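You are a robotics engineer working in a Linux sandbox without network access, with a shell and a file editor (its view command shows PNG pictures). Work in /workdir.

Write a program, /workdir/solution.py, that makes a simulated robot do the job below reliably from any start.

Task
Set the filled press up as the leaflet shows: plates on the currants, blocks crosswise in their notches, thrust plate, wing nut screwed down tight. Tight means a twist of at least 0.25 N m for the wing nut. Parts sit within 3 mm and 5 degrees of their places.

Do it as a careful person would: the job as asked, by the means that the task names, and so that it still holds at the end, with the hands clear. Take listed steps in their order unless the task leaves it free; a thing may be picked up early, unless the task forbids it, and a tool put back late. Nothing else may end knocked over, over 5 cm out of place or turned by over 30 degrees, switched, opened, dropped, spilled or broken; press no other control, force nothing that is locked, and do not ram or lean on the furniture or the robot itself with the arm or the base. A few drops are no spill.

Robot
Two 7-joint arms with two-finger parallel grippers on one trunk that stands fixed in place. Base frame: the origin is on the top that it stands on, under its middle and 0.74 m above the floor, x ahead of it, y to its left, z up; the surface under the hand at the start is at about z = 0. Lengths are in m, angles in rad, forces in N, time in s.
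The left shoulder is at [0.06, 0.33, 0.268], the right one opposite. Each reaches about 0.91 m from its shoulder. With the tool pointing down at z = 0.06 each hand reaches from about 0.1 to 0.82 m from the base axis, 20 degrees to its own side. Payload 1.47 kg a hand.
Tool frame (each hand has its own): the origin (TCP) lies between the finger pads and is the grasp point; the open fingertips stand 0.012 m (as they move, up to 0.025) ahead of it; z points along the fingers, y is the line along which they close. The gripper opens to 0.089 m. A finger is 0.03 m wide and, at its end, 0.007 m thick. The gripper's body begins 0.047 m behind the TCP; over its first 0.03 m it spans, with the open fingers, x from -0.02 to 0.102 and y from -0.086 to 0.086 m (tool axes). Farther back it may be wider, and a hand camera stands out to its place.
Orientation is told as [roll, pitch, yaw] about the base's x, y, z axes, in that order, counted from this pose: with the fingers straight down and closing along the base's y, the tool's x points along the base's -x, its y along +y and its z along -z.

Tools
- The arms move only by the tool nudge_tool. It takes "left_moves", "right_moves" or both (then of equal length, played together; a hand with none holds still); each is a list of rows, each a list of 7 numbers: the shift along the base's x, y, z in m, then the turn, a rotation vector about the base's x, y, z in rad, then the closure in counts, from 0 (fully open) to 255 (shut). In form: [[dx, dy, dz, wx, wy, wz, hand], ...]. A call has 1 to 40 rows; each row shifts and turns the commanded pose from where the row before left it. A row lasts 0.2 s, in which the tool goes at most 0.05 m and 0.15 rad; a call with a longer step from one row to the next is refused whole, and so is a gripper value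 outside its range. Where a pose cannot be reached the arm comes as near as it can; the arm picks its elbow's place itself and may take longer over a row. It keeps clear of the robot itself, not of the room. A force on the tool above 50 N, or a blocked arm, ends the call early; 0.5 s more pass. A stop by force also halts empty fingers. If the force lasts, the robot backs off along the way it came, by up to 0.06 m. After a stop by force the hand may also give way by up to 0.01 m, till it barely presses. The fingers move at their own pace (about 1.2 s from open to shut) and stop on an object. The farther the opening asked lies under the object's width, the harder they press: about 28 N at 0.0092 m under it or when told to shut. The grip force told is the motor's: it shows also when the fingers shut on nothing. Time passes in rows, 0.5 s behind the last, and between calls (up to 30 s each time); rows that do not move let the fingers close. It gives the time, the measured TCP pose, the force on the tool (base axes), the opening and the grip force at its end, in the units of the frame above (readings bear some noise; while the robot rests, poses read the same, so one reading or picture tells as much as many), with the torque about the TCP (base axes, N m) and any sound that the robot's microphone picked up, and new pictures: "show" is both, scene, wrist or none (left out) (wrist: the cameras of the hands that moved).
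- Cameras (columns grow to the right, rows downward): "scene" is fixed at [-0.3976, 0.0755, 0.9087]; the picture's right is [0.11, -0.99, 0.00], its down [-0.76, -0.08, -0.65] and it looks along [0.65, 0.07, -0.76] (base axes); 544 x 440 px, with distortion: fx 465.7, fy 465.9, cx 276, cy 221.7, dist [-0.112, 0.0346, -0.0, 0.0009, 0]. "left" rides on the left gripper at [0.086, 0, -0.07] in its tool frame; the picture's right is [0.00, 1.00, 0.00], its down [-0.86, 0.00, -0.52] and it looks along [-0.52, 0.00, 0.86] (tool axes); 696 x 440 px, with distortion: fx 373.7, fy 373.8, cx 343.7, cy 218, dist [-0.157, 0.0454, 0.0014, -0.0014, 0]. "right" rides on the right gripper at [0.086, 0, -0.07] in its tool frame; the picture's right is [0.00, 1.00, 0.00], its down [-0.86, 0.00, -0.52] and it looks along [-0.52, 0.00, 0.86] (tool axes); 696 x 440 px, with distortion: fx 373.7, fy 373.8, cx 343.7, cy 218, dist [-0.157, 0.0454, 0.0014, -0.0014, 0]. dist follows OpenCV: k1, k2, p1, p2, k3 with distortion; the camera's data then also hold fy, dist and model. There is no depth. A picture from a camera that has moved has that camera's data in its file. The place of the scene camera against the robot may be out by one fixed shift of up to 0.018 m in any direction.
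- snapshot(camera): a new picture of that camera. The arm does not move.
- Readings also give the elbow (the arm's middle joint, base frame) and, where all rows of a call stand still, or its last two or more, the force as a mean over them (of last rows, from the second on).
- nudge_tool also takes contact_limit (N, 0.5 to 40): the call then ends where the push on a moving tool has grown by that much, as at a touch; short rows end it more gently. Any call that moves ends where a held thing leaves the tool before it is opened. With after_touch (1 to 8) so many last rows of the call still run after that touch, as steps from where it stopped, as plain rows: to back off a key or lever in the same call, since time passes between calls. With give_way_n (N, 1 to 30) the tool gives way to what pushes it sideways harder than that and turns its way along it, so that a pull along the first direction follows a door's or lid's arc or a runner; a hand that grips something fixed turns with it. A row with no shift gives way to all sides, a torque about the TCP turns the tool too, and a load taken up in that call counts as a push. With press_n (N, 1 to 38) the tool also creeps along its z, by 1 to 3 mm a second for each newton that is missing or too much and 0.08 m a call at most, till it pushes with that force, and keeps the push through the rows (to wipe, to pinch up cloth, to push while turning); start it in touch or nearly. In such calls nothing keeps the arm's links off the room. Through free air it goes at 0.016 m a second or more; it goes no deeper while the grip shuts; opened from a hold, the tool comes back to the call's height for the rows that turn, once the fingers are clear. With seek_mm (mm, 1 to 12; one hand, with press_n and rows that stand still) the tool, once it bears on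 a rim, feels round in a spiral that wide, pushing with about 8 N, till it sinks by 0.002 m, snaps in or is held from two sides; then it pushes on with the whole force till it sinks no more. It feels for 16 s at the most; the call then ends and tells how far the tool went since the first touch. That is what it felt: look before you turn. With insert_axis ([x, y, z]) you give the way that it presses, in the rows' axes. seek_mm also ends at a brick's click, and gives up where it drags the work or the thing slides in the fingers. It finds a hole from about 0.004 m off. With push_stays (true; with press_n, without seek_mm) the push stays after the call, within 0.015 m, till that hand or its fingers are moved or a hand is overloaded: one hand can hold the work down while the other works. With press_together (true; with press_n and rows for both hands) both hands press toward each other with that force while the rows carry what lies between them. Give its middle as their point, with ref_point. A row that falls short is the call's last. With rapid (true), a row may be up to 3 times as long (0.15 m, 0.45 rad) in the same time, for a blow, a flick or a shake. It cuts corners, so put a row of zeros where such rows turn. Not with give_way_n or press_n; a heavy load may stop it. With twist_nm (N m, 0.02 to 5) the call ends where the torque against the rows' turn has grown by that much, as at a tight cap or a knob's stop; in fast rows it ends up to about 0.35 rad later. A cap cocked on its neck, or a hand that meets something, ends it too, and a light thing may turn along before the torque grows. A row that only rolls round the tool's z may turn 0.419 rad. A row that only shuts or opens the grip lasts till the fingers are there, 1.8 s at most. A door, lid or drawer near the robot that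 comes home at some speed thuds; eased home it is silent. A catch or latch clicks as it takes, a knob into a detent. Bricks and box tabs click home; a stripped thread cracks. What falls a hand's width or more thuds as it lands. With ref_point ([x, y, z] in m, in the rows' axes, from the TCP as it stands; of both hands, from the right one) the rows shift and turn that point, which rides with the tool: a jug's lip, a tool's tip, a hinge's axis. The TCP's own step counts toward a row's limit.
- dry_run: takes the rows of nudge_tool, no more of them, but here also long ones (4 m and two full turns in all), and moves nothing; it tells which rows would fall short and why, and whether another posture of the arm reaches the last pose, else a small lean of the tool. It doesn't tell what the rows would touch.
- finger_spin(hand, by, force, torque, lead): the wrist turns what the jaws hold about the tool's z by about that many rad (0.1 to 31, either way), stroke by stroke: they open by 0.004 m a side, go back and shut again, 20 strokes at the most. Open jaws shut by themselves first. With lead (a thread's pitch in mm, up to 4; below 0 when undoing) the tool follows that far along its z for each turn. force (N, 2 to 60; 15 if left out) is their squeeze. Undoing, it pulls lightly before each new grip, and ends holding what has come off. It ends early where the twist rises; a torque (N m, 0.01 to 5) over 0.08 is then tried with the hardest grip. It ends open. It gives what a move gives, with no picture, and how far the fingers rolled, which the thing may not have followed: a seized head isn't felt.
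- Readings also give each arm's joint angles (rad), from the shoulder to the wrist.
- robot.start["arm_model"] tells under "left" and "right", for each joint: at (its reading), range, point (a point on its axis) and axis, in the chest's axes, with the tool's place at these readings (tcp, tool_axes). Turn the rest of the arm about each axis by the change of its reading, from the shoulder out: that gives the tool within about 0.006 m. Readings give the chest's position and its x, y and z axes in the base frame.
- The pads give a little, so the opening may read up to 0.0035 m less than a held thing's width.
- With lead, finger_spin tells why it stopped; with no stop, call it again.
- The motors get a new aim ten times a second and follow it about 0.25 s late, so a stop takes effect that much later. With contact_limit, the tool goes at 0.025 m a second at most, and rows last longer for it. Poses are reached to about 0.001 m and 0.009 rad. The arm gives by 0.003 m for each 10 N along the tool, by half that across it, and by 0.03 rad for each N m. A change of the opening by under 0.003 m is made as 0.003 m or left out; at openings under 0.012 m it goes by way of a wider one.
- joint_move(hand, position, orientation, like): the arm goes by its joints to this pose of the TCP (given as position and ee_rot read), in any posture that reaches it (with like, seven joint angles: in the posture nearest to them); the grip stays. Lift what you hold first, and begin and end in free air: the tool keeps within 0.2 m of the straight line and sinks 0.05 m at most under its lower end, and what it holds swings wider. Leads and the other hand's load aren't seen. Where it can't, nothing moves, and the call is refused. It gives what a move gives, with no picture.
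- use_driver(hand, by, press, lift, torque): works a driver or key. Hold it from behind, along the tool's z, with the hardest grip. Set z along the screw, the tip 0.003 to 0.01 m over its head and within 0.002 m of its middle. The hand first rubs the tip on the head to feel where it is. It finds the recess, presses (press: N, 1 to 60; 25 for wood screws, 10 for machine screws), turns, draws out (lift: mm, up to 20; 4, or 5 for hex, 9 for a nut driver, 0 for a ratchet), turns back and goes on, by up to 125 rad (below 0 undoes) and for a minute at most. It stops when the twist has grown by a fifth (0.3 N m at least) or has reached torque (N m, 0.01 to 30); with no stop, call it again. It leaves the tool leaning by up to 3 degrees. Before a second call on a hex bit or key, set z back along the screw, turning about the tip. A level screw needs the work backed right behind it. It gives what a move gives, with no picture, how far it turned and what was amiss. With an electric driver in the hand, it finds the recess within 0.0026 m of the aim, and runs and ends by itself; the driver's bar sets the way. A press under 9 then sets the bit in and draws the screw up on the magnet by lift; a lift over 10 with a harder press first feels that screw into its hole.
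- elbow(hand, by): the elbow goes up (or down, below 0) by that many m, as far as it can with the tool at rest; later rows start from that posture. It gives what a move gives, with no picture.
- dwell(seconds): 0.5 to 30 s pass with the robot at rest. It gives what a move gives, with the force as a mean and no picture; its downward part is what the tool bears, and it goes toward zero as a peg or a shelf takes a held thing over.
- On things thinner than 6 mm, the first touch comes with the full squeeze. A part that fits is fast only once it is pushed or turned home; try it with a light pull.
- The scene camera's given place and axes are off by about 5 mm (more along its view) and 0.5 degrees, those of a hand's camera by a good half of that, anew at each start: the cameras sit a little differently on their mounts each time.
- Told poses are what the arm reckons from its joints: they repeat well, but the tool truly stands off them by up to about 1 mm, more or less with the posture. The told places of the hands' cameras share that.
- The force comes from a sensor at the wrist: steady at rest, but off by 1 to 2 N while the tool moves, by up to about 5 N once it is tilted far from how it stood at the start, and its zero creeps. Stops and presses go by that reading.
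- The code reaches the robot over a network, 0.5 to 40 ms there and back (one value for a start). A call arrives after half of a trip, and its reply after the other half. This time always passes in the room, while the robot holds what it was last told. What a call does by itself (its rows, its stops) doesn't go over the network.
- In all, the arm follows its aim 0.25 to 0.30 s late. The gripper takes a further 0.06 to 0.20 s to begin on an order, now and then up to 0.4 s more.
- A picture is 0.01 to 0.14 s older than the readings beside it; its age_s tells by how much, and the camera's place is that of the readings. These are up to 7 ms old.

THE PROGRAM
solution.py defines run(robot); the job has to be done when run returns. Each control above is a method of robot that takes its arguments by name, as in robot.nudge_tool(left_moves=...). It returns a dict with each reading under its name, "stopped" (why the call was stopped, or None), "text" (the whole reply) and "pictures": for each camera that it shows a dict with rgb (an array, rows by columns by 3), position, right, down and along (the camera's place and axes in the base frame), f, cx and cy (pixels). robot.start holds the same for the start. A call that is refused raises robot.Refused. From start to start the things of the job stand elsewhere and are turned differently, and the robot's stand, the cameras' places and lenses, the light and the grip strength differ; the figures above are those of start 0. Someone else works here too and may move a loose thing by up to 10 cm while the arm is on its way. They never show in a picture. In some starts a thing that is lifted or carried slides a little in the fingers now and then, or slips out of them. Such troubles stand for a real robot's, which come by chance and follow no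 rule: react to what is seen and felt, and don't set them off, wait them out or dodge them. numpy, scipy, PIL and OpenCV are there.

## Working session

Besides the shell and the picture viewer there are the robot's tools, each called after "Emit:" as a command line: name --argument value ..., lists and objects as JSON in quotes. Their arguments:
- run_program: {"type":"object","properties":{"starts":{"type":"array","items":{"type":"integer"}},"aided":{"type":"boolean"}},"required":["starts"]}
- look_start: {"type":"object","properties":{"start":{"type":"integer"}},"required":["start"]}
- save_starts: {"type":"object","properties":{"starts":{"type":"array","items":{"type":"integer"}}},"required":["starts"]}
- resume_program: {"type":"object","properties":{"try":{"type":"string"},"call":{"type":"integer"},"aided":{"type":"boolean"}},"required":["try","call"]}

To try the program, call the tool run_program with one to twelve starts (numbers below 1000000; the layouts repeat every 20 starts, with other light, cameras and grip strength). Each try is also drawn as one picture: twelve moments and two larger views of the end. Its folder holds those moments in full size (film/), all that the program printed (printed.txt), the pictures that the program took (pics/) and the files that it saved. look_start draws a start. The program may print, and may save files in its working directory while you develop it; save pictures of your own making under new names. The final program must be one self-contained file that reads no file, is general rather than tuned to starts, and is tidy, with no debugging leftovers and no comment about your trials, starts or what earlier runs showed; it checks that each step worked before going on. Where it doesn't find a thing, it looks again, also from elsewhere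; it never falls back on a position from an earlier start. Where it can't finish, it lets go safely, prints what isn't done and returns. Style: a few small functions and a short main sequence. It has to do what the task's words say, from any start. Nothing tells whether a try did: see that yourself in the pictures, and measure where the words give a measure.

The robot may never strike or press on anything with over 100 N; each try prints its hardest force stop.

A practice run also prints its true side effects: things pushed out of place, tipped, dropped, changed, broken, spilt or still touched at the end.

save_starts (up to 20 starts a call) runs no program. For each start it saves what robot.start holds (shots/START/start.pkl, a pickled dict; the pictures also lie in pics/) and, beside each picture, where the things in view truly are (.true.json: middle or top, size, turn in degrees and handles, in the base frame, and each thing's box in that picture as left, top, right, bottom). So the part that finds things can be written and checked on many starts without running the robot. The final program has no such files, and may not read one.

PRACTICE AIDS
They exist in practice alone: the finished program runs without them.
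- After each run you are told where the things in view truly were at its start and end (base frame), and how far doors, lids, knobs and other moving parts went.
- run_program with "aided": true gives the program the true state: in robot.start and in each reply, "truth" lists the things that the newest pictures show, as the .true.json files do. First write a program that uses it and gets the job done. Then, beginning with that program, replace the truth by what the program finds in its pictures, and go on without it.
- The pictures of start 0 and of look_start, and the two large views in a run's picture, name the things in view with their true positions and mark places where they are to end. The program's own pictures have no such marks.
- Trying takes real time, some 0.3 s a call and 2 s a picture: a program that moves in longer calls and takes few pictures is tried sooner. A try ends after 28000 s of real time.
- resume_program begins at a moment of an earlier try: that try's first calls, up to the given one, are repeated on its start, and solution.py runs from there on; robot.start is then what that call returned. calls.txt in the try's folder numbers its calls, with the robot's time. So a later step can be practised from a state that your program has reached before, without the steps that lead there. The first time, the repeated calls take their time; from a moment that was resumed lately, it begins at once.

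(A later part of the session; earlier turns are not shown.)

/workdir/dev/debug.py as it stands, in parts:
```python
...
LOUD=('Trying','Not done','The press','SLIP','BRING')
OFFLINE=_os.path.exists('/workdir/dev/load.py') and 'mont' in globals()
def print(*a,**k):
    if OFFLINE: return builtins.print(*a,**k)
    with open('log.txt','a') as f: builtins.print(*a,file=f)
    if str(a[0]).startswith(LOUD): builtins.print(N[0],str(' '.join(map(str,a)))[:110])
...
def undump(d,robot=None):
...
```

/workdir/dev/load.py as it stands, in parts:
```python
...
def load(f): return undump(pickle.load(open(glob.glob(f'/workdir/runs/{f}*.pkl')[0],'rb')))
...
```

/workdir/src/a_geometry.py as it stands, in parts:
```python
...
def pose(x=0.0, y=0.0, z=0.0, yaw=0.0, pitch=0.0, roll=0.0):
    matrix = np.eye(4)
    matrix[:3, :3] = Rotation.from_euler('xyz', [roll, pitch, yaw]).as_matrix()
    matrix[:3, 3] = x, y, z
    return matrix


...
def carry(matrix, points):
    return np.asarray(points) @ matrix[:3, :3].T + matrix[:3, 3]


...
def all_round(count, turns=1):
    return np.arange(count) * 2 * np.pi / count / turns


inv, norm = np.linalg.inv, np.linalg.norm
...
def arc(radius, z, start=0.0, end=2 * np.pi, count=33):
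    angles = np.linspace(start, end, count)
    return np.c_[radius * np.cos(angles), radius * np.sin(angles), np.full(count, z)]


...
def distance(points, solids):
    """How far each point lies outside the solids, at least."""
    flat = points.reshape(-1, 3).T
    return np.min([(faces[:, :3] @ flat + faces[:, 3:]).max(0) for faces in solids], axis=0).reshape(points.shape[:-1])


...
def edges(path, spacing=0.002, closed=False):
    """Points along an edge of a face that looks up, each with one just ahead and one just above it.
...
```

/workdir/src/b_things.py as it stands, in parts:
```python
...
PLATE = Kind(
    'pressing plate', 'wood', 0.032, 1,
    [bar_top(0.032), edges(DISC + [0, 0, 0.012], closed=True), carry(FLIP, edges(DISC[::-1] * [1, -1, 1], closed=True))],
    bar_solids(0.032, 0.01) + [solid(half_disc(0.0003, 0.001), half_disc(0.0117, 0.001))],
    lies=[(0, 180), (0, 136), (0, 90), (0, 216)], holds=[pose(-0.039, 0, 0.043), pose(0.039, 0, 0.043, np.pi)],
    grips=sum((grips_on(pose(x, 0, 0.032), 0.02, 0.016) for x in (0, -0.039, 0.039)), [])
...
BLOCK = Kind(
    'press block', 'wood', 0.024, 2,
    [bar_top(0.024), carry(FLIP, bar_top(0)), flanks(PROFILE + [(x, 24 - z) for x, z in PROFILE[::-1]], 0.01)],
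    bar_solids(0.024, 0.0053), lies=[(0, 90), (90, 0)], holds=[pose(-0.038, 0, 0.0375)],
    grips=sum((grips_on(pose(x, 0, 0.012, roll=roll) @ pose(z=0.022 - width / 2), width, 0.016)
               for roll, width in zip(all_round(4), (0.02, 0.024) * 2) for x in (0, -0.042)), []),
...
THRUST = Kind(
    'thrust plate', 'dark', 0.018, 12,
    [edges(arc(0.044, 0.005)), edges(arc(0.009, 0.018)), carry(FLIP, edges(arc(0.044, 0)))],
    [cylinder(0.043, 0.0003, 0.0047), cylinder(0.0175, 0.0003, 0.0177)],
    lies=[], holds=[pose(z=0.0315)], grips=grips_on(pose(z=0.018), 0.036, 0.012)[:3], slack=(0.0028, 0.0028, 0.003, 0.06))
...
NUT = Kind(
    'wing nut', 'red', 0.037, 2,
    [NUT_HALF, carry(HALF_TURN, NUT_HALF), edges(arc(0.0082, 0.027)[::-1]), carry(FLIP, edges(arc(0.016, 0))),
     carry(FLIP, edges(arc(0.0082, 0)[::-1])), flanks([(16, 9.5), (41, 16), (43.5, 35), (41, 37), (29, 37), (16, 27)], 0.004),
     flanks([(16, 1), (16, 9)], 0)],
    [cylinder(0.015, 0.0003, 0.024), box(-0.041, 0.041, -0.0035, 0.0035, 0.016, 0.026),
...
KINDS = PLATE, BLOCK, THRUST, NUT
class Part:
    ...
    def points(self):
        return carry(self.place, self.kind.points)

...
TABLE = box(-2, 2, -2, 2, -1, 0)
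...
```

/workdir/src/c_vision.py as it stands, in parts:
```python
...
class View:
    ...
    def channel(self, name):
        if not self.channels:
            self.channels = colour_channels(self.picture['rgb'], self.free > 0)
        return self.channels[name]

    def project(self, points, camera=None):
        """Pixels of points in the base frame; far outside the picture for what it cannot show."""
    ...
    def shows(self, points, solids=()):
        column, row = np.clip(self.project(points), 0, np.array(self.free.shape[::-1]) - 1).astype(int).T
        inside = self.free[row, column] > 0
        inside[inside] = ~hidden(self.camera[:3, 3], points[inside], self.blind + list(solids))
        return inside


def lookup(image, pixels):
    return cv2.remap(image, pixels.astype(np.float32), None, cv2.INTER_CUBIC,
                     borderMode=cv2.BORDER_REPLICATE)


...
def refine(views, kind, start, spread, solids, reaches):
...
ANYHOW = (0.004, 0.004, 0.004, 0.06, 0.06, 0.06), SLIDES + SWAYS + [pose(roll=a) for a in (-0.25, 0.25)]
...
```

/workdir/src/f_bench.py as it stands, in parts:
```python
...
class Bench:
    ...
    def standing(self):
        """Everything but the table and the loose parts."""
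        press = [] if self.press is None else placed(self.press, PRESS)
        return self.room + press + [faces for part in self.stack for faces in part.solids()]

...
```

Emit:
run_program --starts '[0,1,3,5,6,7,8,9,10,12]' --aided true

```text
start 0: the program ran to its end; ended at 379 s after 159 calls; force stops 0; side effects: none; picture: runs/020_start0/film.png
truly, at the start (base frame, m): pressing plate middle [0.45, 0.445, 0.016], turned 33.0 degrees; pressing plate middle [0.526, 0.314, 0.016], turned 146.0 degrees; press block middle [0.31, 0.354, 0.012], turned -78.0 degrees; press block middle [0.47, -0.043, 0.012], turned 178.0 degrees; press block middle [0.053, -0.18, 0.012], turned 91.0 degrees; press block middle [0.134, 0.041, 0.012], turned 41.0 degrees; press block middle [0.141, 0.192, 0.012], turned 133.0 degrees; press block middle [0.214, 0.003, 0.012], turned 173.0 degrees; thrust plate middle [0.493, 0.618, 0.009], turned 99.0 degrees; wing nut middle [0.741, 0.46, 0.018], turned 83.0 degrees; juice dish middle [0.346, 0.078, 0.013], turned -135.0 degrees
truly, at the end (base frame, m): 
stage 2
DROP 87 press block 4
91 Trying again: the wing nut is no longer where it was.
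DROP 118 wing nut 4
DROP 139 thrust plate 4
DROP 159 press block 4

start 1: the program ran to its end; ended at 506 s after 215 calls; force stops 0; side effects: sk thrust was dropped, not set down; sk plate was dropped, not set down; sk nut was dropped, not set down; picture: runs/020_start1/film.png
truly, at the start (base frame, m): pressing plate middle [0.476, 0.49, 0.016], turned 127.0 degrees; pressing plate middle [0.551, 0.327, 0.016], turned -164.0 degrees; press block middle [0.47, -0.12, 0.012], turned -5.0 degrees; press block middle [0.214, 0.116, 0.012], turned -60.0 degrees; press block middle [0.33, 0.051, 0.012], turned 120.0 degrees; press block middle [0.28, 0.273, 0.012], turned 99.0 degrees; press block middle [0.322, -0.1, 0.012], turned -152.0 degrees; press block middle [0.139, -0.115, 0.012], turned 114.0 degrees; thrust plate middle [0.622, 0.567, 0.009], turned -6.0 degrees; wing nut middle [0.762, 0.486, 0.018], turned -72.0 degrees; juice dish middle [0.417, 0.078, 0.013], turned -135.0 degrees
truly, at the end (base frame, m): 
stage 0
DROP 45 pressing plate 4
DROP 66 pressing plate 4
70 Trying again: the wing nut lies otherwise than it seemed.
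DROP 90 wing nut 4
99 Trying again: the thrust plate was not between the fingers.
DROP 127 thrust plate 4
130 Trying again: the press block is no longer where it was.
148 SLIP press block [148] [370.5 -43.6 121.8 | 22.64 -0.16 -0.11]
148 Trying again: the press block slipped out of the fingers.
165 Trying again: the press block was not between the fingers.
DROP 193 press block 4
DROP 215 press block 4

start 3: the program ran to its end; ended at 323 s after 150 calls; force stops 0; side effects: sk thrust on the floor; sk nut on the floor; sk nut was dropped, not set down; sk thrust was dropped, not set down; sk plate was dropped, not set down; picture: runs/020_start3/film.png
truly, at the start (base frame, m): pressing plate middle [0.389, 0.378, 0.016], turned -142.0 degrees; pressing plate middle [0.56, 0.338, 0.016], turned -135.0 degrees; press block middle [0.27, 0.272, 0.012], turned -118.0 degrees; press block middle [0.567, 0.231, 0.012], turned 37.0 degrees; press block middle [0.489, -0.086, 0.012], turned 74.0 degrees; press block middle [0.321, 0.01, 0.012], turned -128.0 degrees; press block middle [0.172, 0.121, 0.012], turned 20.0 degrees; press block middle [0.355, -0.139, 0.012], turned -129.0 degrees; thrust plate middle [0.666, 0.488, 0.009], turned -94.0 degrees; wing nut middle [0.479, 0.479, 0.018], turned 74.0 degrees; juice dish middle [0.417, 0.078, 0.013], turned -135.0 degrees
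truly, at the end (base frame, m): pressing plate middle [0.215, 0.236, 0.017], turned 66.0 degrees; pressing plate middle [0.434, 0.189, 0.14], turned -153.0 degrees; press block middle [0.27, 0.271, 0.012], turned -118.0 degrees; press block middle [0.595, 0.157, 0.012], turned -29.0 degrees; press block middle [0.489, -0.086, 0.012], turned 74.0 degrees; press block middle [0.265, 0.033, 0.012], turned 80.0 degrees; press block middle [0.172, 0.121, 0.012], turned 20.0 degrees; press block middle [0.481, 0.403, 0.01], turned -94.0 degrees; juice dish middle [0.42, 0.074, 0.013], turned -130.0 degrees
stage 1
DROP 65 pressing plate 4
DROP 86 wing nut 4
DROP 106 thrust plate 4
DROP 127 press block 4
DROP 150 press block 4

start 5: the program ran to its end; ended at 496 s after 243 calls; force stops 0; side effects: none; picture: runs/020_start5/film.png
truly, at the start (base frame, m): pressing plate middle [0.386, 0.389, 0.016], turned -25.0 degrees; pressing plate middle [0.664, 0.33, 0.016], turned -128.0 degrees; press block middle [0.359, -0.137, 0.012], turned 68.0 degrees; press block middle [0.31, 0.037, 0.012], turned 176.0 degrees; press block middle [0.537, 0.077, 0.012], turned -120.0 degrees; press block middle [0.215, 0.315, 0.012], turned 69.0 degrees; press block middle [0.114, -0.175, 0.012], turned 58.0 degrees; press block middle [0.134, 0.14, 0.012], turned 31.0 degrees; thrust plate middle [0.44, 0.519, 0.009], turned -140.0 degrees; wing nut middle [0.649, 0.584, 0.018], turned -147.0 degrees; juice dish middle [0.417, 0.078, 0.013], turned -135.0 degrees
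truly, at the end (base frame, m): pressing plate middle [0.392, 0.243, 0.14], turned 45.0 degrees; pressing plate middle [0.441, 0.194, 0.14], turned -135.0 degrees; press block middle [0.439, 0.241, 0.158], turned 135.0 degrees; press block middle [0.395, 0.196, 0.158], turned 135.0 degrees; press block middle [0.445, 0.201, 0.177], turned -134.0 degrees; press block middle [0.215, 0.315, 0.012], turned 69.0 degrees; press block middle [0.529, 0.422, 0.01], turned -124.0 degrees; press block middle [0.4, 0.246, 0.181], turned 35.0 degrees; thrust plate middle [0.428, 0.452, 0.009], turned 138.0 degrees; wing nut middle [0.615, 0.4, 0.016], turned -66.0 degrees; juice dish middle [0.417, 0.078, 0.013], turned -135.0 degrees
stage 5
152 BRING left press block  [111.1 -174.9 0.0 | 58.00 0.00 0.00] [152]
161 Trying again: the press block cannot be made out in the fingers.
DROP 190 press block 4
DROP 211 wing nut 4
215 Trying again: the thrust plate is no longer where it was.
DROP 243 thrust plate 4

start 6: the program ran to its end; ended at 444 s after 214 calls; force stops 0; side effects: sk thrust on the floor; picture: runs/020_start6/film.png
truly, at the start (base frame, m): pressing plate middle [0.389, 0.39, 0.016], turned -146.0 degrees; pressing plate middle [0.751, 0.486, 0.016], turned 32.0 degrees; press block middle [0.279, -0.178, 0.012], turned -46.0 degrees; press block middle [0.234, 0.176, 0.012], turned 93.0 degrees; press block middle [0.4, -0.075, 0.012], turned -74.0 degrees; press block middle [0.259, 0.062, 0.012], turned 19.0 degrees; press block middle [0.352, -0.162, 0.012], turned -32.0 degrees; press block middle [0.109, -0.096, 0.012], turned -146.0 degrees; thrust plate middle [0.636, 0.586, 0.009], turned -164.0 degrees; wing nut middle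 [0.561, 0.306, 0.018], turned -150.0 degrees; juice dish middle [0.417, 0.078, 0.013], turned -135.0 degrees
truly, at the end (base frame, m): pressing plate middle [0.396, 0.244, 0.14], turned 42.0 degrees; pressing plate middle [0.442, 0.192, 0.14], turned -138.0 degrees; press block middle [0.44, 0.193, 0.172], turned 42.0 degrees; press block middle [0.234, 0.176, 0.012], turned 93.0 degrees; press block middle [0.443, 0.239, 0.158], turned -49.0 degrees; press block middle [0.395, 0.196, 0.158], turned 132.0 degrees; press block middle [0.398, 0.241, 0.172], turned 42.0 degrees; press block middle [0.397, 0.197, 0.189], turned 131.0 degrees; thrust plate middle [-0.985, 1.58, -0.731], turned 123.0 degrees; wing nut middle [0.628, 0.215, 0.016], turned 45.0 degrees
stage 5
DROP 172 press block 4
DROP 193 wing nut 4
DROP 214 thrust plate 4

start 7: the program ran to its end; ended at 525 s after 238 calls; force stops 0; side effects: sk thrust on the floor; picture: runs/020_start7/film.png
truly, at the start (base frame, m): pressing plate middle [0.569, 0.146, 0.016], turned 21.0 degrees; pressing plate middle [0.666, -0.063, 0.016], turned -45.0 degrees; press block middle [0.295, 0.227, 0.012], turned -102.0 degrees; press block middle [0.234, -0.122, 0.012], turned 79.0 degrees; press block middle [0.25, -0.02, 0.012], turned -179.0 degrees; press block middle [0.196, -0.32, 0.012], turned -113.0 degrees; press block middle [0.321, 0.086, 0.012], turned 169.0 degrees; press block middle [0.081, -0.106, 0.012], turned -70.0 degrees; thrust plate middle [0.868, 0.075, 0.009], turned -142.0 degrees; wing nut middle [0.894, -0.099, 0.018], turned -178.0 degrees; juice dish middle [0.35, -0.14, 0.013], turned 180.0 degrees; leaflet middle [0.709, -0.347, 0.133],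 turned -177.0 degrees
truly, at the end (base frame, m): pressing plate middle [0.45, -0.005, 0.14], turned 0.0 degrees; pressing plate middle [0.45, -0.074, 0.14], turned -180.0 degrees; press block middle [0.467, 0.293, 0.01], turned -131.0 degrees; press block middle [0.419, -0.025, 0.164], turned 92.0 degrees; press block middle [0.25, -0.02, 0.012], turned -179.0 degrees; press block middle [0.196, -0.32, 0.012], turned -113.0 degrees; press block middle [0.258, 0.043, 0.012], turned 167.0 degrees; press block middle [0.081, -0.106, 0.012], turned -70.0 degrees; wing nut middle [0.533, 0.092, 0.016], turned -98.0 degrees; juice dish middle [0.35, -0.14, 0.013], turned 180.0 degrees
stage 2
DROP 86 press block 4
86 BRING right wing nut  [885.7 -93.7 -0.0 | -177.99 0.00 0.00] [86]
DROP 140 wing nut 4
140 BRING left thrust plate  [858.9 78.1 0.0 | 0.90 0.00 0.00] [140]
DROP 179 thrust plate 4
190 Trying again: the press block was not between the fingers.
209 SLIP press block [209] [256.2 38.8 83.4 | -12.72 -0.57 -0.11]
209 Trying again: the press block slipped out of the fingers.
DROP 238 press block 4

start 8: the program ran to its end; ended at 1107 s after 421 calls; force stops 0; side effects: sk thrust on the floor; picture: runs/020_start8/film.png
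truly, at the start (base frame, m): pressing plate middle [0.496, 0.495, 0.016], turned -102.0 degrees; pressing plate middle [0.635, 0.366, 0.016], turned 173.0 degrees; press block middle [0.224, 0.295, 0.012], turned -92.0 degrees; press block middle [0.196, 0.131, 0.012], turned -99.0 degrees; press block middle [0.082, 0.059, 0.012], turned 112.0 degrees; press block middle [0.355, -0.01, 0.012], turned -3.0 degrees; press block middle [0.363, -0.176, 0.012], turned -139.0 degrees; press block middle [0.205, -0.061, 0.012], turned -156.0 degrees; thrust plate middle [0.688, 0.596, 0.009], turned 51.0 degrees; wing nut middle [0.755, 0.494, 0.018], turned 44.0 degrees; juice dish middle [0.417, 0.078, 0.013], turned -135.0 degrees
truly, at the end (base frame, m): pressing plate middle [0.439, 0.193, 0.14], turned -140.0 degrees; pressing plate middle [0.395, 0.245, 0.14], turned 39.0 degrees; press block middle [0.224, 0.295, 0.012], turned -92.0 degrees; press block middle [0.076, 0.163, 0.012], turned -164.0 degrees; press block middle [0.054, 0.036, 0.012], turned 130.0 degrees; press block middle [0.441, 0.262, 0.166], turned 134.0 degrees; press block middle [0.336, 0.16, 0.015], turned -39.0 degrees; press block middle [0.393, 0.198, 0.158], turned -50.0 degrees; wing nut middle [0.067, 0.124, 0.015], turned 48.0 degrees
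stage 3
DROP 130 press block 4
DROP 152 wing nut 4
DROP 174 thrust plate 4
178 Trying again: the press block is no longer where it was.
195 Trying again: the press block was not between the fingers.
solution.py:928: UserWarning: Gimbal lock detected. Setting third angle to zero since it is not possible to uniquely determine all angles.
  print('  examined', [(p.kind.name[-5:], '%.2f %.2f' % (m, s), mm(p.place)) for m, s, p in found if p.kind is doubtful.kind and norm(p.place[:3, 3] - middle) < 0.15])  # DEBUG
212 Trying again: the press block was not between the fingers.
229 Trying again: the press block was not between the fingers.
247 Trying again: the press block was not between the fingers.
264 Trying again: the press block was not between the fingers.
281 Trying again: the press block was not between the fingers.
298 Trying again: the press block was not between the fingers.
315 Trying again: the press block was not between the fingers.
332 Trying again: the press block was not between the fingers.
349 Trying again: the press block was not between the fingers.
367 Trying again: the press block was not between the fingers.
384 Trying again: the press block was not between the fingers.
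401 Trying again: the press block was not between the fingers.
418 Trying again: the press block was not between the fingers.
END too many calls

start 9: the program ran to its end; ended at 419 s after 197 calls; force stops 0; side effects: none; picture: runs/020_start9/film.png
truly, at the start (base frame, m): pressing plate middle [0.386, 0.45, 0.016], turned -57.0 degrees; pressing plate middle [0.567, 0.299, 0.016], turned -30.0 degrees; press block middle [0.442, -0.064, 0.012], turned -130.0 degrees; press block middle [0.362, -0.02, 0.012], turned -15.0 degrees; press block middle [0.33, -0.2, 0.012], turned -46.0 degrees; press block middle [0.128, 0.126, 0.012], turned -156.0 degrees; press block middle [0.108, -0.084, 0.012], turned 13.0 degrees; press block middle [0.312, -0.099, 0.012], turned -36.0 degrees; thrust plate middle [0.574, 0.543, 0.009], turned -175.0 degrees; wing nut middle [0.785, 0.483, 0.018], turned 27.0 degrees; juice dish middle [0.417, 0.078, 0.013], turned -135.0 degrees
truly, at the end (base frame, m): 
stage 2
34 SLIP pressing plate [34] [419.6 453.7 64.7 | -66.69 -2.53 2.45]
34 Trying again: the pressing plate slipped out of the fingers.
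DROP 117 press block 4
117 BRING left wing nut  [788.3 483.7 -0.0 | 27.48 0.00 0.00] [117]
DROP 157 wing nut 4
DROP 177 thrust plate 4
DROP 197 press block 4

start 10: the program ran to its end; ended at 441 s after 212 calls; force stops 0; side effects: none; picture: runs/020_start10/film.png
truly, at the start (base frame, m): pressing plate middle [0.52, 0.465, 0.016], turned 135.0 degrees; pressing plate middle [0.654, 0.315, 0.016], turned -160.0 degrees; press block middle [0.224, 0.226, 0.012], turned 11.0 degrees; press block middle [0.159, 0.105, 0.012], turned -55.0 degrees; press block middle [0.276, 0.06, 0.012], turned -114.0 degrees; press block middle [0.318, -0.077, 0.012], turned 33.0 degrees; press block middle [0.172, -0.036, 0.012], turned -28.0 degrees; press block middle [0.07, -0.117, 0.012], turned 83.0 degrees; thrust plate middle [0.356, 0.392, 0.009], turned -59.0 degrees; wing nut middle [0.755, 0.578, 0.018], turned 39.0 degrees
truly, at the end (base frame, m): 
stage 4
DROP 130 press block 4
130 BRING left wing nut  [753.3 577.8 -0.0 | 40.36 0.00 0.00] [130]
139 Trying again: the wing nut cannot be made out in the fingers.
DROP 168 wing nut 4
DROP 190 thrust plate 4
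DROP 212 press block 4

start 12: the program ran to its end; ended at 397 s after 180 calls; force stops 0; side effects: none; picture: runs/020_start12/film.png
truly, at the start (base frame, m): pressing plate middle [0.294, 0.38, 0.016], turned 55.0 degrees; pressing plate middle [0.585, 0.295, 0.016], turned 38.0 degrees; press block middle [0.223, 0.11, 0.012], turned -114.0 degrees; press block middle [0.161, -0.161, 0.012], turned -117.0 degrees; press block middle [0.146, -0.002, 0.012], turned 106.0 degrees; press block middle [0.205, 0.207, 0.012], turned 20.0 degrees; press block middle [0.367, -0.158, 0.012], turned -144.0 degrees; press block middle [0.453, -0.025, 0.012], turned -120.0 degrees; thrust plate middle [0.59, 0.499, 0.009], turned -174.0 degrees; wing nut middle [0.736, 0.411, 0.018], turned -92.0 degrees; juice dish middle [0.382, 0.042, 0.013], turned -135.0 degrees
truly, at the end (base frame, m): 
stage 2
34 Trying again: the pressing plate was not between the fingers.
DROP 118 press block 4
DROP 140 wing nut 4
DROP 160 thrust plate 4
DROP 180 press block 4
```

```bash
cd /workdir; pkill -f 'top -bn1'; pkill -f 'while true'; awk '/^[0-9][0-9]:/{printf "\n%s ",$0} /^Mem/{printf "used %s | ",$3} /python/{printf "%s/%s ",$9,$6}' /tmp/top.log | awk 'NR%3==1' | cut -c1-160; grep -h -B8 -A3 "cannot be made out" runs/020_start5/log.txt runs/020_start10/log.txt | cut -c1-200; grep -h -B3 "no longer\|otherwise" runs/020_start*/log.txt | grep seen | cut -c1-200
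```

```text
14:15:32 used 2419 | 17.6/277936 17.6/286240 17.6/269712 17.6/236512 17.6/245040 
14:21:33 used 1964 | 75.8/189920 75.8/184256 47.4/209180 4.7/230540 4.7/15552 
14:27:34 used 1984 | 
14:33:34 used 1846 | 54.1/177528 4.9/15636 
14:39:35 used 541 | 99.0/236328 
14:45:36 used 533 | 
14:51:36 used 533 | 
14:57:37 used 515 | 
15:03:38 used 400 | 4.9/15080 
  down True [0.4 0.1 3.5 | 0.35 0.20 -0.37] [ 0.  -0.2 -0.1] [0.03 0.   0.  ] [148]
  drift 0.79 [-0.5 -0.0 0.5 | 0.00 0.00 0.00]
  lies [-0.1 -32.0 160.5 | 0.45 1.38 -0.99] share 0.76 [394.4 242.0 160.5 | -134.31 1.38 -0.99]
TAKE press block [152] 2 0
BRING left press block  [111.1 -174.9 0.0 | 58.00 0.00 0.00] [152]
  seen True [114.1 -174.5 0.0 | 58.30 0.00 0.00] was off by [2.0 -2.4 0.0 | 0.30 0.00 0.00]
  closed False 0.0199 0.02
  held [21.7 -0.0 -51.6 | -0.00 25.78 0.00] share 0.00
Trying again: the press block cannot be made out in the fingers.
  held [21.7 0.0 -51.6 | 0.00 25.78 0.00] share 0.00
  put aside [223.6 -118.6 0.9 | -119.92 0.18 0.04] 0.96
TAKE press block [169] 2 1
--
  seen True [172.0 -36.2 0.0 | -28.13 0.00 0.00] was off by [0.1 -1.3 0.0 | 0.10 0.00 0.00]
  closed False 0.0201 0.02
  held [-37.4 -0.3 -37.7 | -0.38 -0.65 0.01] share 0.81
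TAKE wing nut [130] 1 0
BRING left wing nut  [753.3 577.8 -0.0 | 40.36 0.00 0.00] [130]
  seen True [754.3 577.1 -0.0 | 39.43 0.00 0.00] was off by [0.4 -1.1 -0.0 | -0.93 0.00 0.00]
  closed False 0.008 0.008
  held [11.1 0.0 -59.8 | 0.00 25.78 0.00] share 0.00
Trying again: the wing nut cannot be made out in the fingers.
  held [11.1 0.0 -59.8 | 0.00 25.78 0.00] share 0.00
  put aside [695.3 495.3 -0.2 | 60.14 0.33 -0.30] 0.94
TAKE wing nut [147] 1 1
  seen False [736.0 452.0 -0.0 | 89.83 0.00 0.00] was off by [-3.3 0.5 -0.0 | 5.78 0.00 0.00]
  seen True [762.6 485.3 -0.0 | 108.27 0.00 0.00] was off by [-5.1 -7.0 -0.0 | -1.33 0.00 0.00]
  seen False [327.0 -87.4 -0.0 | -151.30 0.00 0.00] was off by [-3.2 -0.1 0.0 | 0.24 0.00 0.00]
  seen False [439.6 519.0 0.0 | -1.03 0.00 0.00] was off by [0.0 -0.3 0.0 | -0.78 0.00 0.00]
  seen False [196.9 131.7 0.0 | 81.91 0.00 0.00] was off by [0.1 -0.4 -0.0 | 1.01 0.00 0.00]
```

```bash
cd /workdir && cat dev/mont.py; sed -n '/no longer where/,$p' runs/020_start8/log.txt | head -24 | cut -c1-260; cat > /tmp/t4.py <<'E'
exec(open('/workdir/dev/load.py').read())
F=sorted(glob.glob('/workdir/runs/020_start*/*_drop.pkl')); ims=[]
for f in F:
    b=undump(pickle.load(open(f,'rb'))); k,point,at,seen=b.state['drop']
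    v=b.views[0]; im=v.picture['rgb'][:,:,::-1]; im=cv2.resize(im,(348,220),interpolation=cv2.INTER_AREA)
    cv2.putText(im,f.split('start')[1][:-9]+' '+KINDS[k].name.split()[0 if k>1 else 1],(3,14),0,0.5,(0,255,0),1); ims.append(im)
print(len(F))
for n in (0,1):
    part=ims[n*20:n*20+20]; part+=[np.zeros_like(ims[0])]*(20-len(part))
    cv2.imwrite(f'/tmp/m{n}.png',np.vstack([np.hstack(part[i:i+4]) for i in range(0,20,4)]))
E
python3 /tmp/t4.py
```

```text
import sys,pickle,cv2,numpy as np
def mont(ims,cols,scale=1.0,out='/tmp/a.png'):
    ims=list(ims)
    h=max(i.shape[0] for i in ims); w=max(i.shape[1] for i in ims)
    ims=[cv2.copyMakeBorder(i,0,h-i.shape[0],0,w-i.shape[1],cv2.BORDER_CONSTANT) for i in ims]
    while len(ims)%cols: ims.append(np.zeros_like(ims[0]))
    im=np.vstack([np.hstack(ims[i:i+cols]) for i in range(0,len(ims),cols)])
    if scale!=1: im=cv2.resize(im,None,fx=scale,fy=scale,interpolation=cv2.INTER_CUBIC if scale>1 else cv2.INTER_AREA)
    cv2.imwrite(out,im)
def pic(f):
    o=pickle.load(open(f,'rb'))
    return list(o['pictures'].values())[0] if 'pictures' in o else o
if __name__=='__main__':
    cols=int(sys.argv[1]); sc=float(sys.argv[2])
    mont([cv2.imread(f) if f.endswith('png') else pic(f)['rgb'][:,:,::-1] for f in sys.argv[3:]],cols,sc)
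Trying again: the press block is no longer where it was.
  examined [('block', '1.01 0.75', '[75.5 163.3 0.0 | -164.25 0.00 0.00]'), ('block', '0.95 0.54', '[80.0 149.4 17.6 | -164.18 -0.02 99.85]'), ('block', '0.79 0.53', '[79.9 149.4 17.6 | -164.29 0.09 99.86]'), ('block', '0.68 0.09', '[116.8 202.8 58.4 | -101.78
TAKE press block [186] 5 2
  seen True [75.6 162.9 0.0 | -164.32 0.00 0.00] was off by [0.0 0.4 0.0 | -0.07 0.00 0.00]
  closed True 0.034 0.02
Trying again: the press block was not between the fingers.
  examined [('block', '1.03 0.77', '[75.6 163.2 -0.0 | 15.72 0.00 0.00]'), ('block', '0.91 0.68', '[53.5 36.1 0.0 | -50.09 0.00 0.00]'), ('block', '0.70 0.29', '[109.6 172.6 -0.0 | -164.34 0.00 0.00]'), ('block', '0.97 0.51', '[72.6 173.9 8.5 | 15.58 -0.28 77.
TAKE press block [203] 4 2
  seen True [75.4 162.8 0.0 | 15.76 0.00 0.00] was off by [-0.3 -0.3 0.0 | 0.04 0.00 0.00]
  closed True 0.034 0.02
Trying again: the press block was not between the fingers.
  examined [('block', '1.03 0.78', '[75.8 163.1 0.0 | 15.72 0.00 0.00]'), ('block', '0.92 0.66', '[53.5 35.9 0.0 | -50.13 0.00 0.00]'), ('block', '0.70 0.78', '[75.7 163.1 0.0 | 15.75 0.00 0.00]'), ('block', '0.96 0.53', '[79.1 151.1 14.5 | -164.46 0.41 102.77
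TAKE press block [220] 4 2
  seen True [75.8 162.8 0.0 | 15.73 0.00 0.00] was off by [-0.0 -0.3 0.0 | 0.01 0.00 0.00]
  closed True 0.034 0.02
Trying again: the press block was not between the fingers.
  examined [('block', '1.03 0.79', '[75.7 163.1 0.0 | 15.70 0.00 0.00]'), ('block', '0.92 0.67', '[53.5 36.0 0.0 | -50.13 0.00 0.00]'), ('block', '0.70 0.80', '[75.7 163.1 0.0 | 15.70 0.00 0.00]'), ('block', '0.96 0.53', '[72.9 173.5 9.2 | 15.59 -0.28 76.97]')
TAKE press block [238] 4 2
  seen True [75.5 163.1 0.0 | 15.74 0.00 0.00] was off by [-0.3 0.1 0.0 | 0.04 0.00 0.00]
  closed True 0.034 0.02
Trying again: the press block was not between the fingers.
  examined [('block', '1.03 0.79', '[75.7 163.3 0.0 | 15.77 0.00 0.00]'), ('block', '0.91 0.69', '[53.5 36.2 0.0 | -50.13 0.00 0.00]'), ('block', '0.70 0.35', '[92.7 167.8 0.0 | -165.61 0.00 0.00]'), ('block', '0.96 0.52', '[72.8 173.9 9.2 | 15.68 -0.31 77.26]
TAKE press block [255] 4 2
  seen True [75.5 162.6 0.0 | 15.68 0.00 0.00] was off by [-0.3 -0.6 0.0 | -0.09 0.00 0.00]
40
```

View /tmp/m0.png

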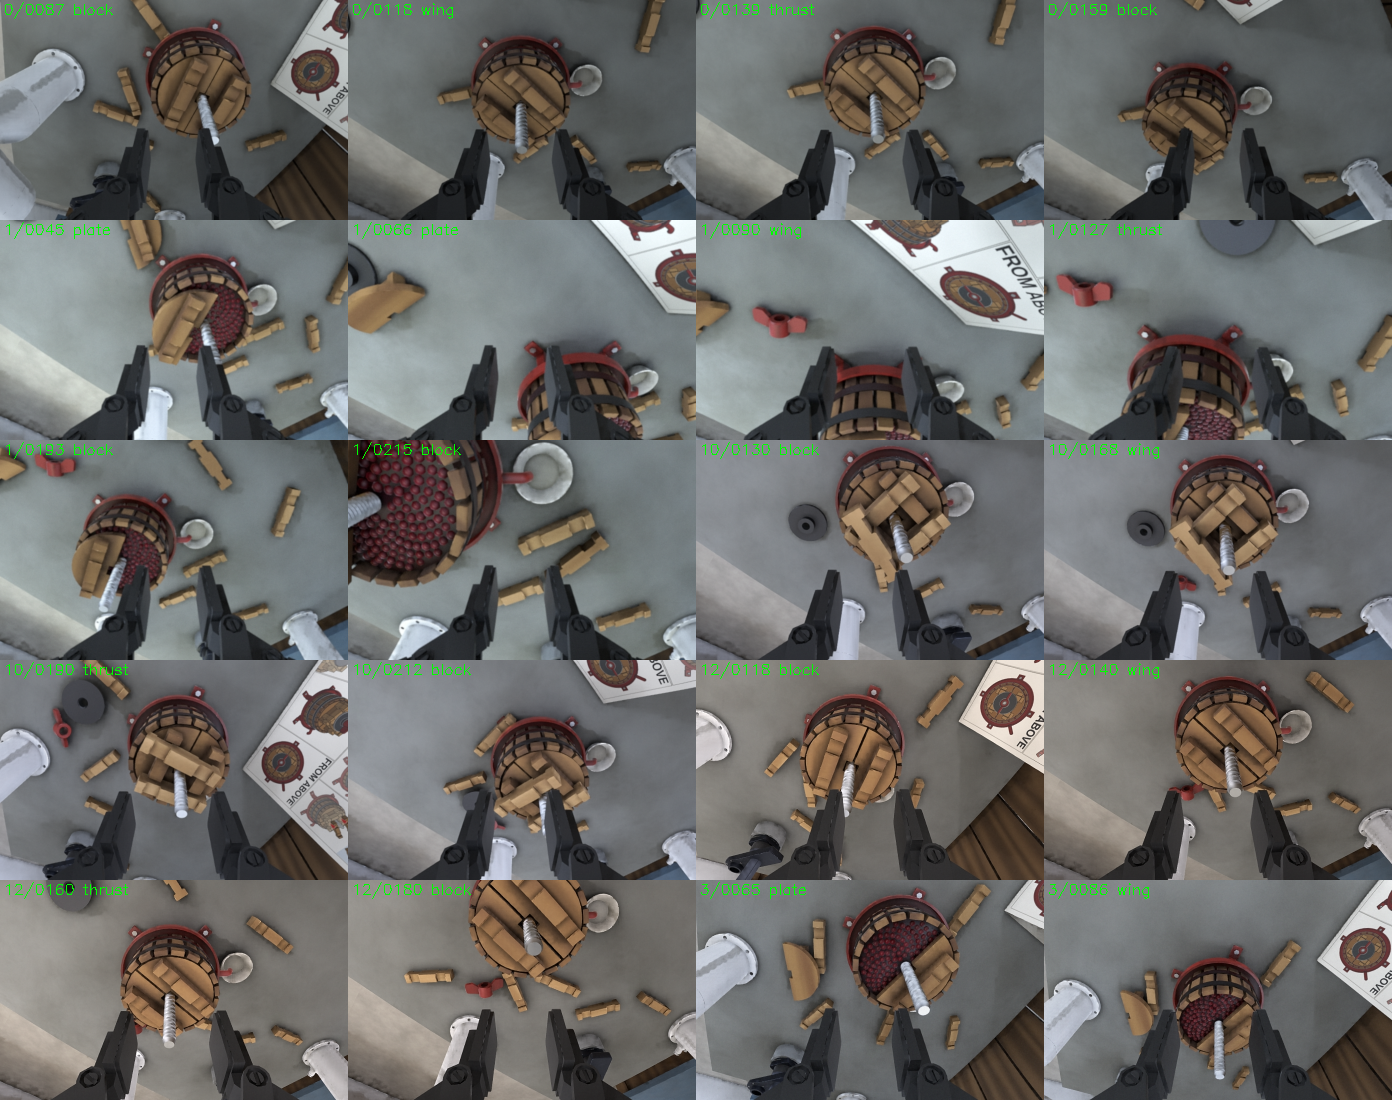

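View /tmp/m1.png

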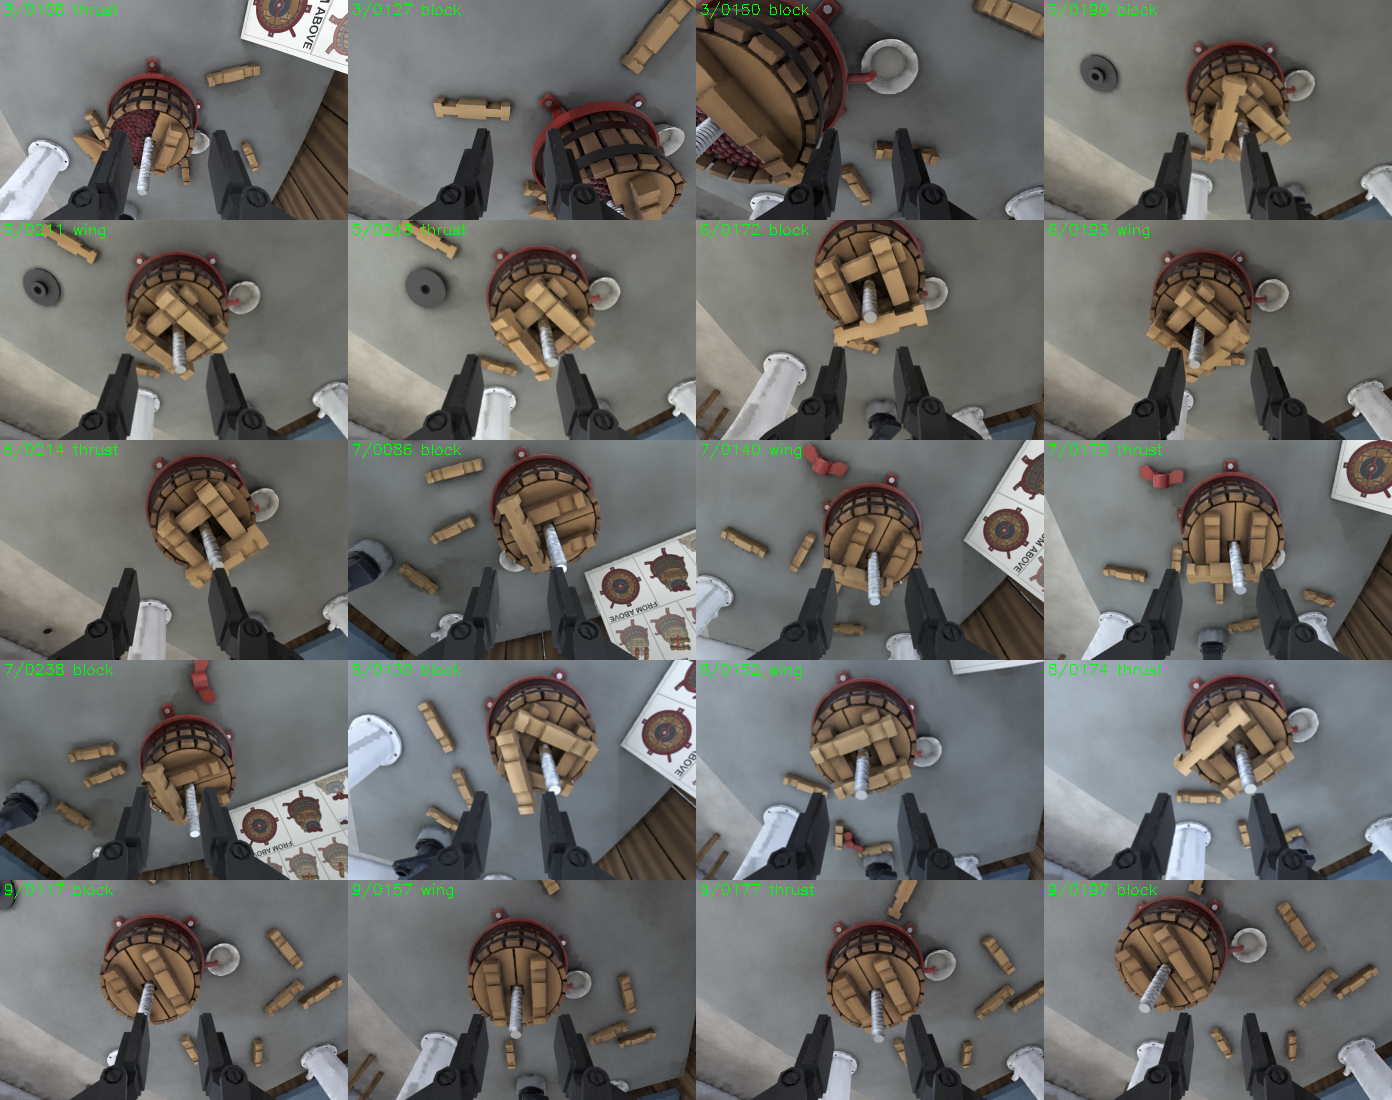

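```bash
cd /workdir && cat > /tmp/hunt.py <<'E'
VOXEL = 0.004
BEARINGS = np.vstack([arc(1, 0, 0, np.pi, 9)[:-1], arc(0.87, 0.5, count=13)[:-1], arc(0.45, 0.89, count=7)[:-1]])


def nearness_to_edges(image):
    """For each of eight slopes, how near each pixel is to an edge of that slope."""
    across, down = cv2.Sobel(image, -1, 1, 0), cv2.Sobel(image, -1, 0, 1)
    crest, slope = cv2.Canny(np.int16(1000 * across), np.int16(1000 * down), LO, 2*LO, L2gradient=True) > 0, np.arctan2(across, -down)
    return np.array([np.maximum(1 - cv2.distanceTransform(np.uint8(~crest | (abs(np.cos(slope - angle)) < 0.93)), cv2.DIST_L2, 3) / WID, 0)
                     for angle in all_round(8, 2)])
LO=40; WID=6

def clues(views, colour, points, solids):
    """How much the views agree on an edge in each of the bearings at each point, and on the colour there."""
    total, count = 0, 0.3
    for view in views:
        near, pixels = nearness_to_edges(view.channel(colour + ' edge')), view.project(points)
        column, row = np.clip(np.rint(pixels), 0, np.array(view.free.shape[::-1]) - 1).astype(int).T
        slopes = [np.arctan2(*(view.project(points + 1e-3 * bearing) - pixels).T[::-1]) for bearing in BEARINGS]
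        values = [near[np.rint(slope * 8 / np.pi).astype(int) % 8, row, column] for slope in slopes]
        shown = view.shows(points, solids)
        total, count = total + shown * np.array(values + [view.channel(colour)[row, column]]), count + shown
    return total / count


def hunt(views, kind, middle, solids, tries=3000, most=12):
    t=time.time()
    shape = 151, 151, 101
    corner = np.r_[middle[:2], 0] - VOXEL * np.array([75, 75, 20])
    def where(index): return corner + VOXEL * np.transpose(np.unravel_index(index, shape))
    index = np.arange(np.prod(shape)).reshape(shape)[20:-20, 20:-20, 20:-20]
    matter = []
    for layer in index:
        layer = layer.ravel()
        votes = sum(lookup(view.channel(kind.colour), view.project(where(layer))[None])[0] for view in views)
        matter.append(layer[votes > 1.2])
    matter = np.concatenate(matter); n0=len(matter)
    gap = distance(where(matter), solids + [TABLE])
    matter = matter[(gap > -0.001) & (gap < 0.07)]; n1=len(matter)
    P=where(matter); tot=0; cnt=0.3
    for view in views:
        shown=view.shows(P,solids); tot=tot+shown*np.concatenate([lookup(view.channel(kind.colour), view.project(p)[None])[0] for p in np.array_split(P,20)]); cnt=cnt+shown
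    matter=matter[tot/cnt>0.6]; n2=len(matter)
    mask=np.zeros(np.prod(shape),bool); mask[matter]=True
    from scipy.ndimage import binary_dilation
    near=np.flatnonzero(binary_dilation(mask.reshape(shape)))
    gap=distance(where(near), solids + [TABLE])
    volume=np.zeros((len(BEARINGS)+1,np.prod(shape)),np.uint8)
    C=clues(views,kind.colour,where(near),solids)
    C[:-1]=C[:-1]**2*np.where(gap>0.002,1,0.3)
    volume[:,near]=100*C
    centres=matter[distance(where(matter), solids + [TABLE])>0.002]
    t1=time.time()
    rng=np.random.default_rng(0); flat=volume.ravel(); strides=np.array([shape[1]*shape[2],shape[2],1]); found=[]
    centre=kind.points.mean(0)
    edges_=kind.edges[rng.permutation(len(kind.edges))]
    for k in range(tries):
        tilt=rng.normal(0,[0.01,0.15,0.4][k%3],2)
        attitude=pose(0,0,0,rng.uniform(0,2*np.pi),*tilt)@kind.rests[rng.integers(len(kind.rests))][0]
        E=(edges_-centre)@attitude[:3,:3].T
        E=E[E[:,2,2]-E[:,0,2]>0.4e-4][:64]
        cells=np.rint(E[:,0]/VOXEL).astype(int)@strides+abs((E[:,1]-E[:,0])@BEARINGS.T).argmax(1)*volume.shape[1]
        c=centres; s=0
        for part in (cells[:12],cells[12:]):
            s=s+flat[part[:,None]+c].sum(0,dtype=np.int32)
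            keep=np.argpartition(-s,len(s)//20)[:len(s)//20+1]; c,s=c[keep],s[keep]
        found.append((s.max()/len(cells),c[s.argmax()],attitude))
    found.sort(key=lambda f:-f[0]); out=[]
    t2=time.time()
    for s,c,attitude in found:
        place=pose(*where(c)); place[:3,:3]=attitude[:3,:3]; place=place@pose(*-centre)
        if sum(norm(where(c)-carry(p,centre))<0.015 for _,p in out)<3: out.append((s,place))
        if len(out)>=most: break
    R=[(s,)+refine(views,kind,p,ANYHOW[0],solids,(9,6,4,2.5,2)) for s,p in out]
    print('   n',n0,n1,n2,len(centres),'t %.1f %.1f %.1f'%(t1-t,t2-t1,time.time()-t2))
    return R
E
cat > /tmp/t5.py <<'E'
exec(open('/workdir/dev/load.py').read()); exec(open('/tmp/hunt.py').read())
import warnings; warnings.simplefilter('ignore')
F=sorted(glob.glob('/workdir/runs/020_start*/*_drop.pkl'))
for f in F:
    if sys.argv[1:] and not any(a in f for a in sys.argv[1:]): continue
    b=undump(pickle.load(open(f,'rb'))); k,point,at,seen=b.state['drop']; kind=KINDS[k]
    T={tuple(np.round(t['centre'],3)) for s in seen for t in s if t['name']==kind.name}
    known=[p.points().mean(0) for p in b.loose+b.stack if p.kind is kind]
    T=[np.array(t) for t in T if all(norm(t-q)>0.013 for q in known)]
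    print(f.split('start')[1][:-9],kind.name,'truth',[(t*1000).round().tolist()+[round(norm(t[:2]-point[:2])*1000)] for t in T])
    if not T: continue
    solids=b.standing()+[s for p in b.loose for s in p.solids()]
    R=hunt(b.views,kind,point,solids)
    mid={PLATE:[0,0.003,0.016],BLOCK:[0,0,0.012],THRUST:[0,0,0.009],NUT:[0,0,0.018]}[kind]
    print('    ',' '.join('%d/%.2f%s'%(s,sh,'*' if min(norm(carry(p,mid)-t) for t in T)<0.005 else '') for s,p,sh in R))
E
timeout 550 python3 /tmp/t5.py start10/ start5/ start1/ 2>&1 | cut -c1-220
```

```text
1/0045 pressing plate truth [[422.0, 263.0, 150.0, 18]]
   n 109441 68392 27207 25082 t 5.2 5.0 0.5
     37/0.66 30/0.35 28/0.35 24/0.24* 23/0.20 22/0.00 21/0.26 21/0.00 21/0.22 21/0.16 20/0.25 20/0.00
1/0066 pressing plate truth [[422.0, 263.0, 150.0, 139], [583.0, 526.0, 20.0, 217]]
   n 239361 114553 17901 16748 t 4.0 3.8 0.4
     21/0.59 17/0.33 14/0.34 14/0.25 14/0.19 14/0.30 13/0.18 13/0.13 12/0.27 12/0.21 12/0.31 12/0.16
1/0090 wing nut truth [[568.0, 363.0, 16.0, 136]]
   n 20927 8200 3874 3549 t 1.7 1.7 0.3
     29/0.28 28/0.13 27/0.00 26/0.23 26/0.61* 26/0.30 26/0.00 26/0.29 26/0.27 25/0.26 25/0.28 25/0.43
1/0127 thrust plate truth []
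1/0193 press block truth []
1/0215 press block truth []
10/0130 press block truth [[400.0, 248.0, 180.0, 11]]
   n 112360 56898 20901 18161 t 4.3 2.5 0.5
     29/0.88* 26/0.88* 24/0.32* 21/0.30 20/0.20 20/0.27 20/0.35 19/0.22 19/0.39 18/0.16 18/0.82 18/0.33
10/0168 wing nut truth [[204.0, 325.0, 16.0, 224]]
   n 9214 5995 3059 2735 t 1.6 1.5 0.6
     34/0.56* 30/0.33 30/0.42 27/0.22 26/0.39 24/0.44 23/0.27 23/0.17 22/0.31 22/0.00 21/0.38 21/0.25
10/0190 thrust plate truth []
10/0212 press block truth []
5/0190 press block truth [[446.0, 248.0, 194.0, 11]]
   n 122327 68458 19911 17390 t 6.3 2.4 0.5
     33/0.92* 25/0.93* 24/0.34 22/0.20 20/0.26 19/0.15 19/0.29 19/0.18 19/0.33 19/0.18 19/0.19 19/0.21
5/0211 wing nut truth [[615.0, 400.0, 16.0, 250]]
   n 6951 4054 2622 2256 t 0.9 0.7 0.2
     34/0.72* 33/0.67 33/0.69* 27/0.51 25/0.00 25/0.33 24/0.00 24/0.00 23/0.29 23/0.19 23/0.08 23/0.08
5/0243 thrust plate truth [[428.0, 452.0, 9.0, 199]]
   n 136279 73069 4422 3932 t 3.0 1.4 0.5
Traceback (most recent call last):
  File "/tmp/t5.py", line 15, in <module>
    print('    ',' '.join('%d/%.2f%s'%(s,sh,'*' if min(norm(carry(p,mid)-t) for t in T)<0.005 else '') for s,p,sh in R))
                 ~~~~~~~~^^^^^^^^^^^^^^^^^^^^^^^^^^^^^^^^^^^^^^^^^^^^^^^^^^^^^^^^^^^^^^^^^^^^^^^^^^^^^^^^^^^^^^^^^^^^^^
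  File "/tmp/t5.py", line 15, in <genexpr>
    print('    ',' '.join('%d/%.2f%s'%(s,sh,'*' if min(norm(carry(p,mid)-t) for t in T)<0.005 else '') for s,p,sh in R))
                          ~~~~~~~~~~~^~~~~~~~~~~~~~~~~~~~~~~~~~~~~~~~~~~~~~~~~~~~~~~~~~~~~~~~~~~~~~~~~
ValueError: cannot convert float NaN to integer
```

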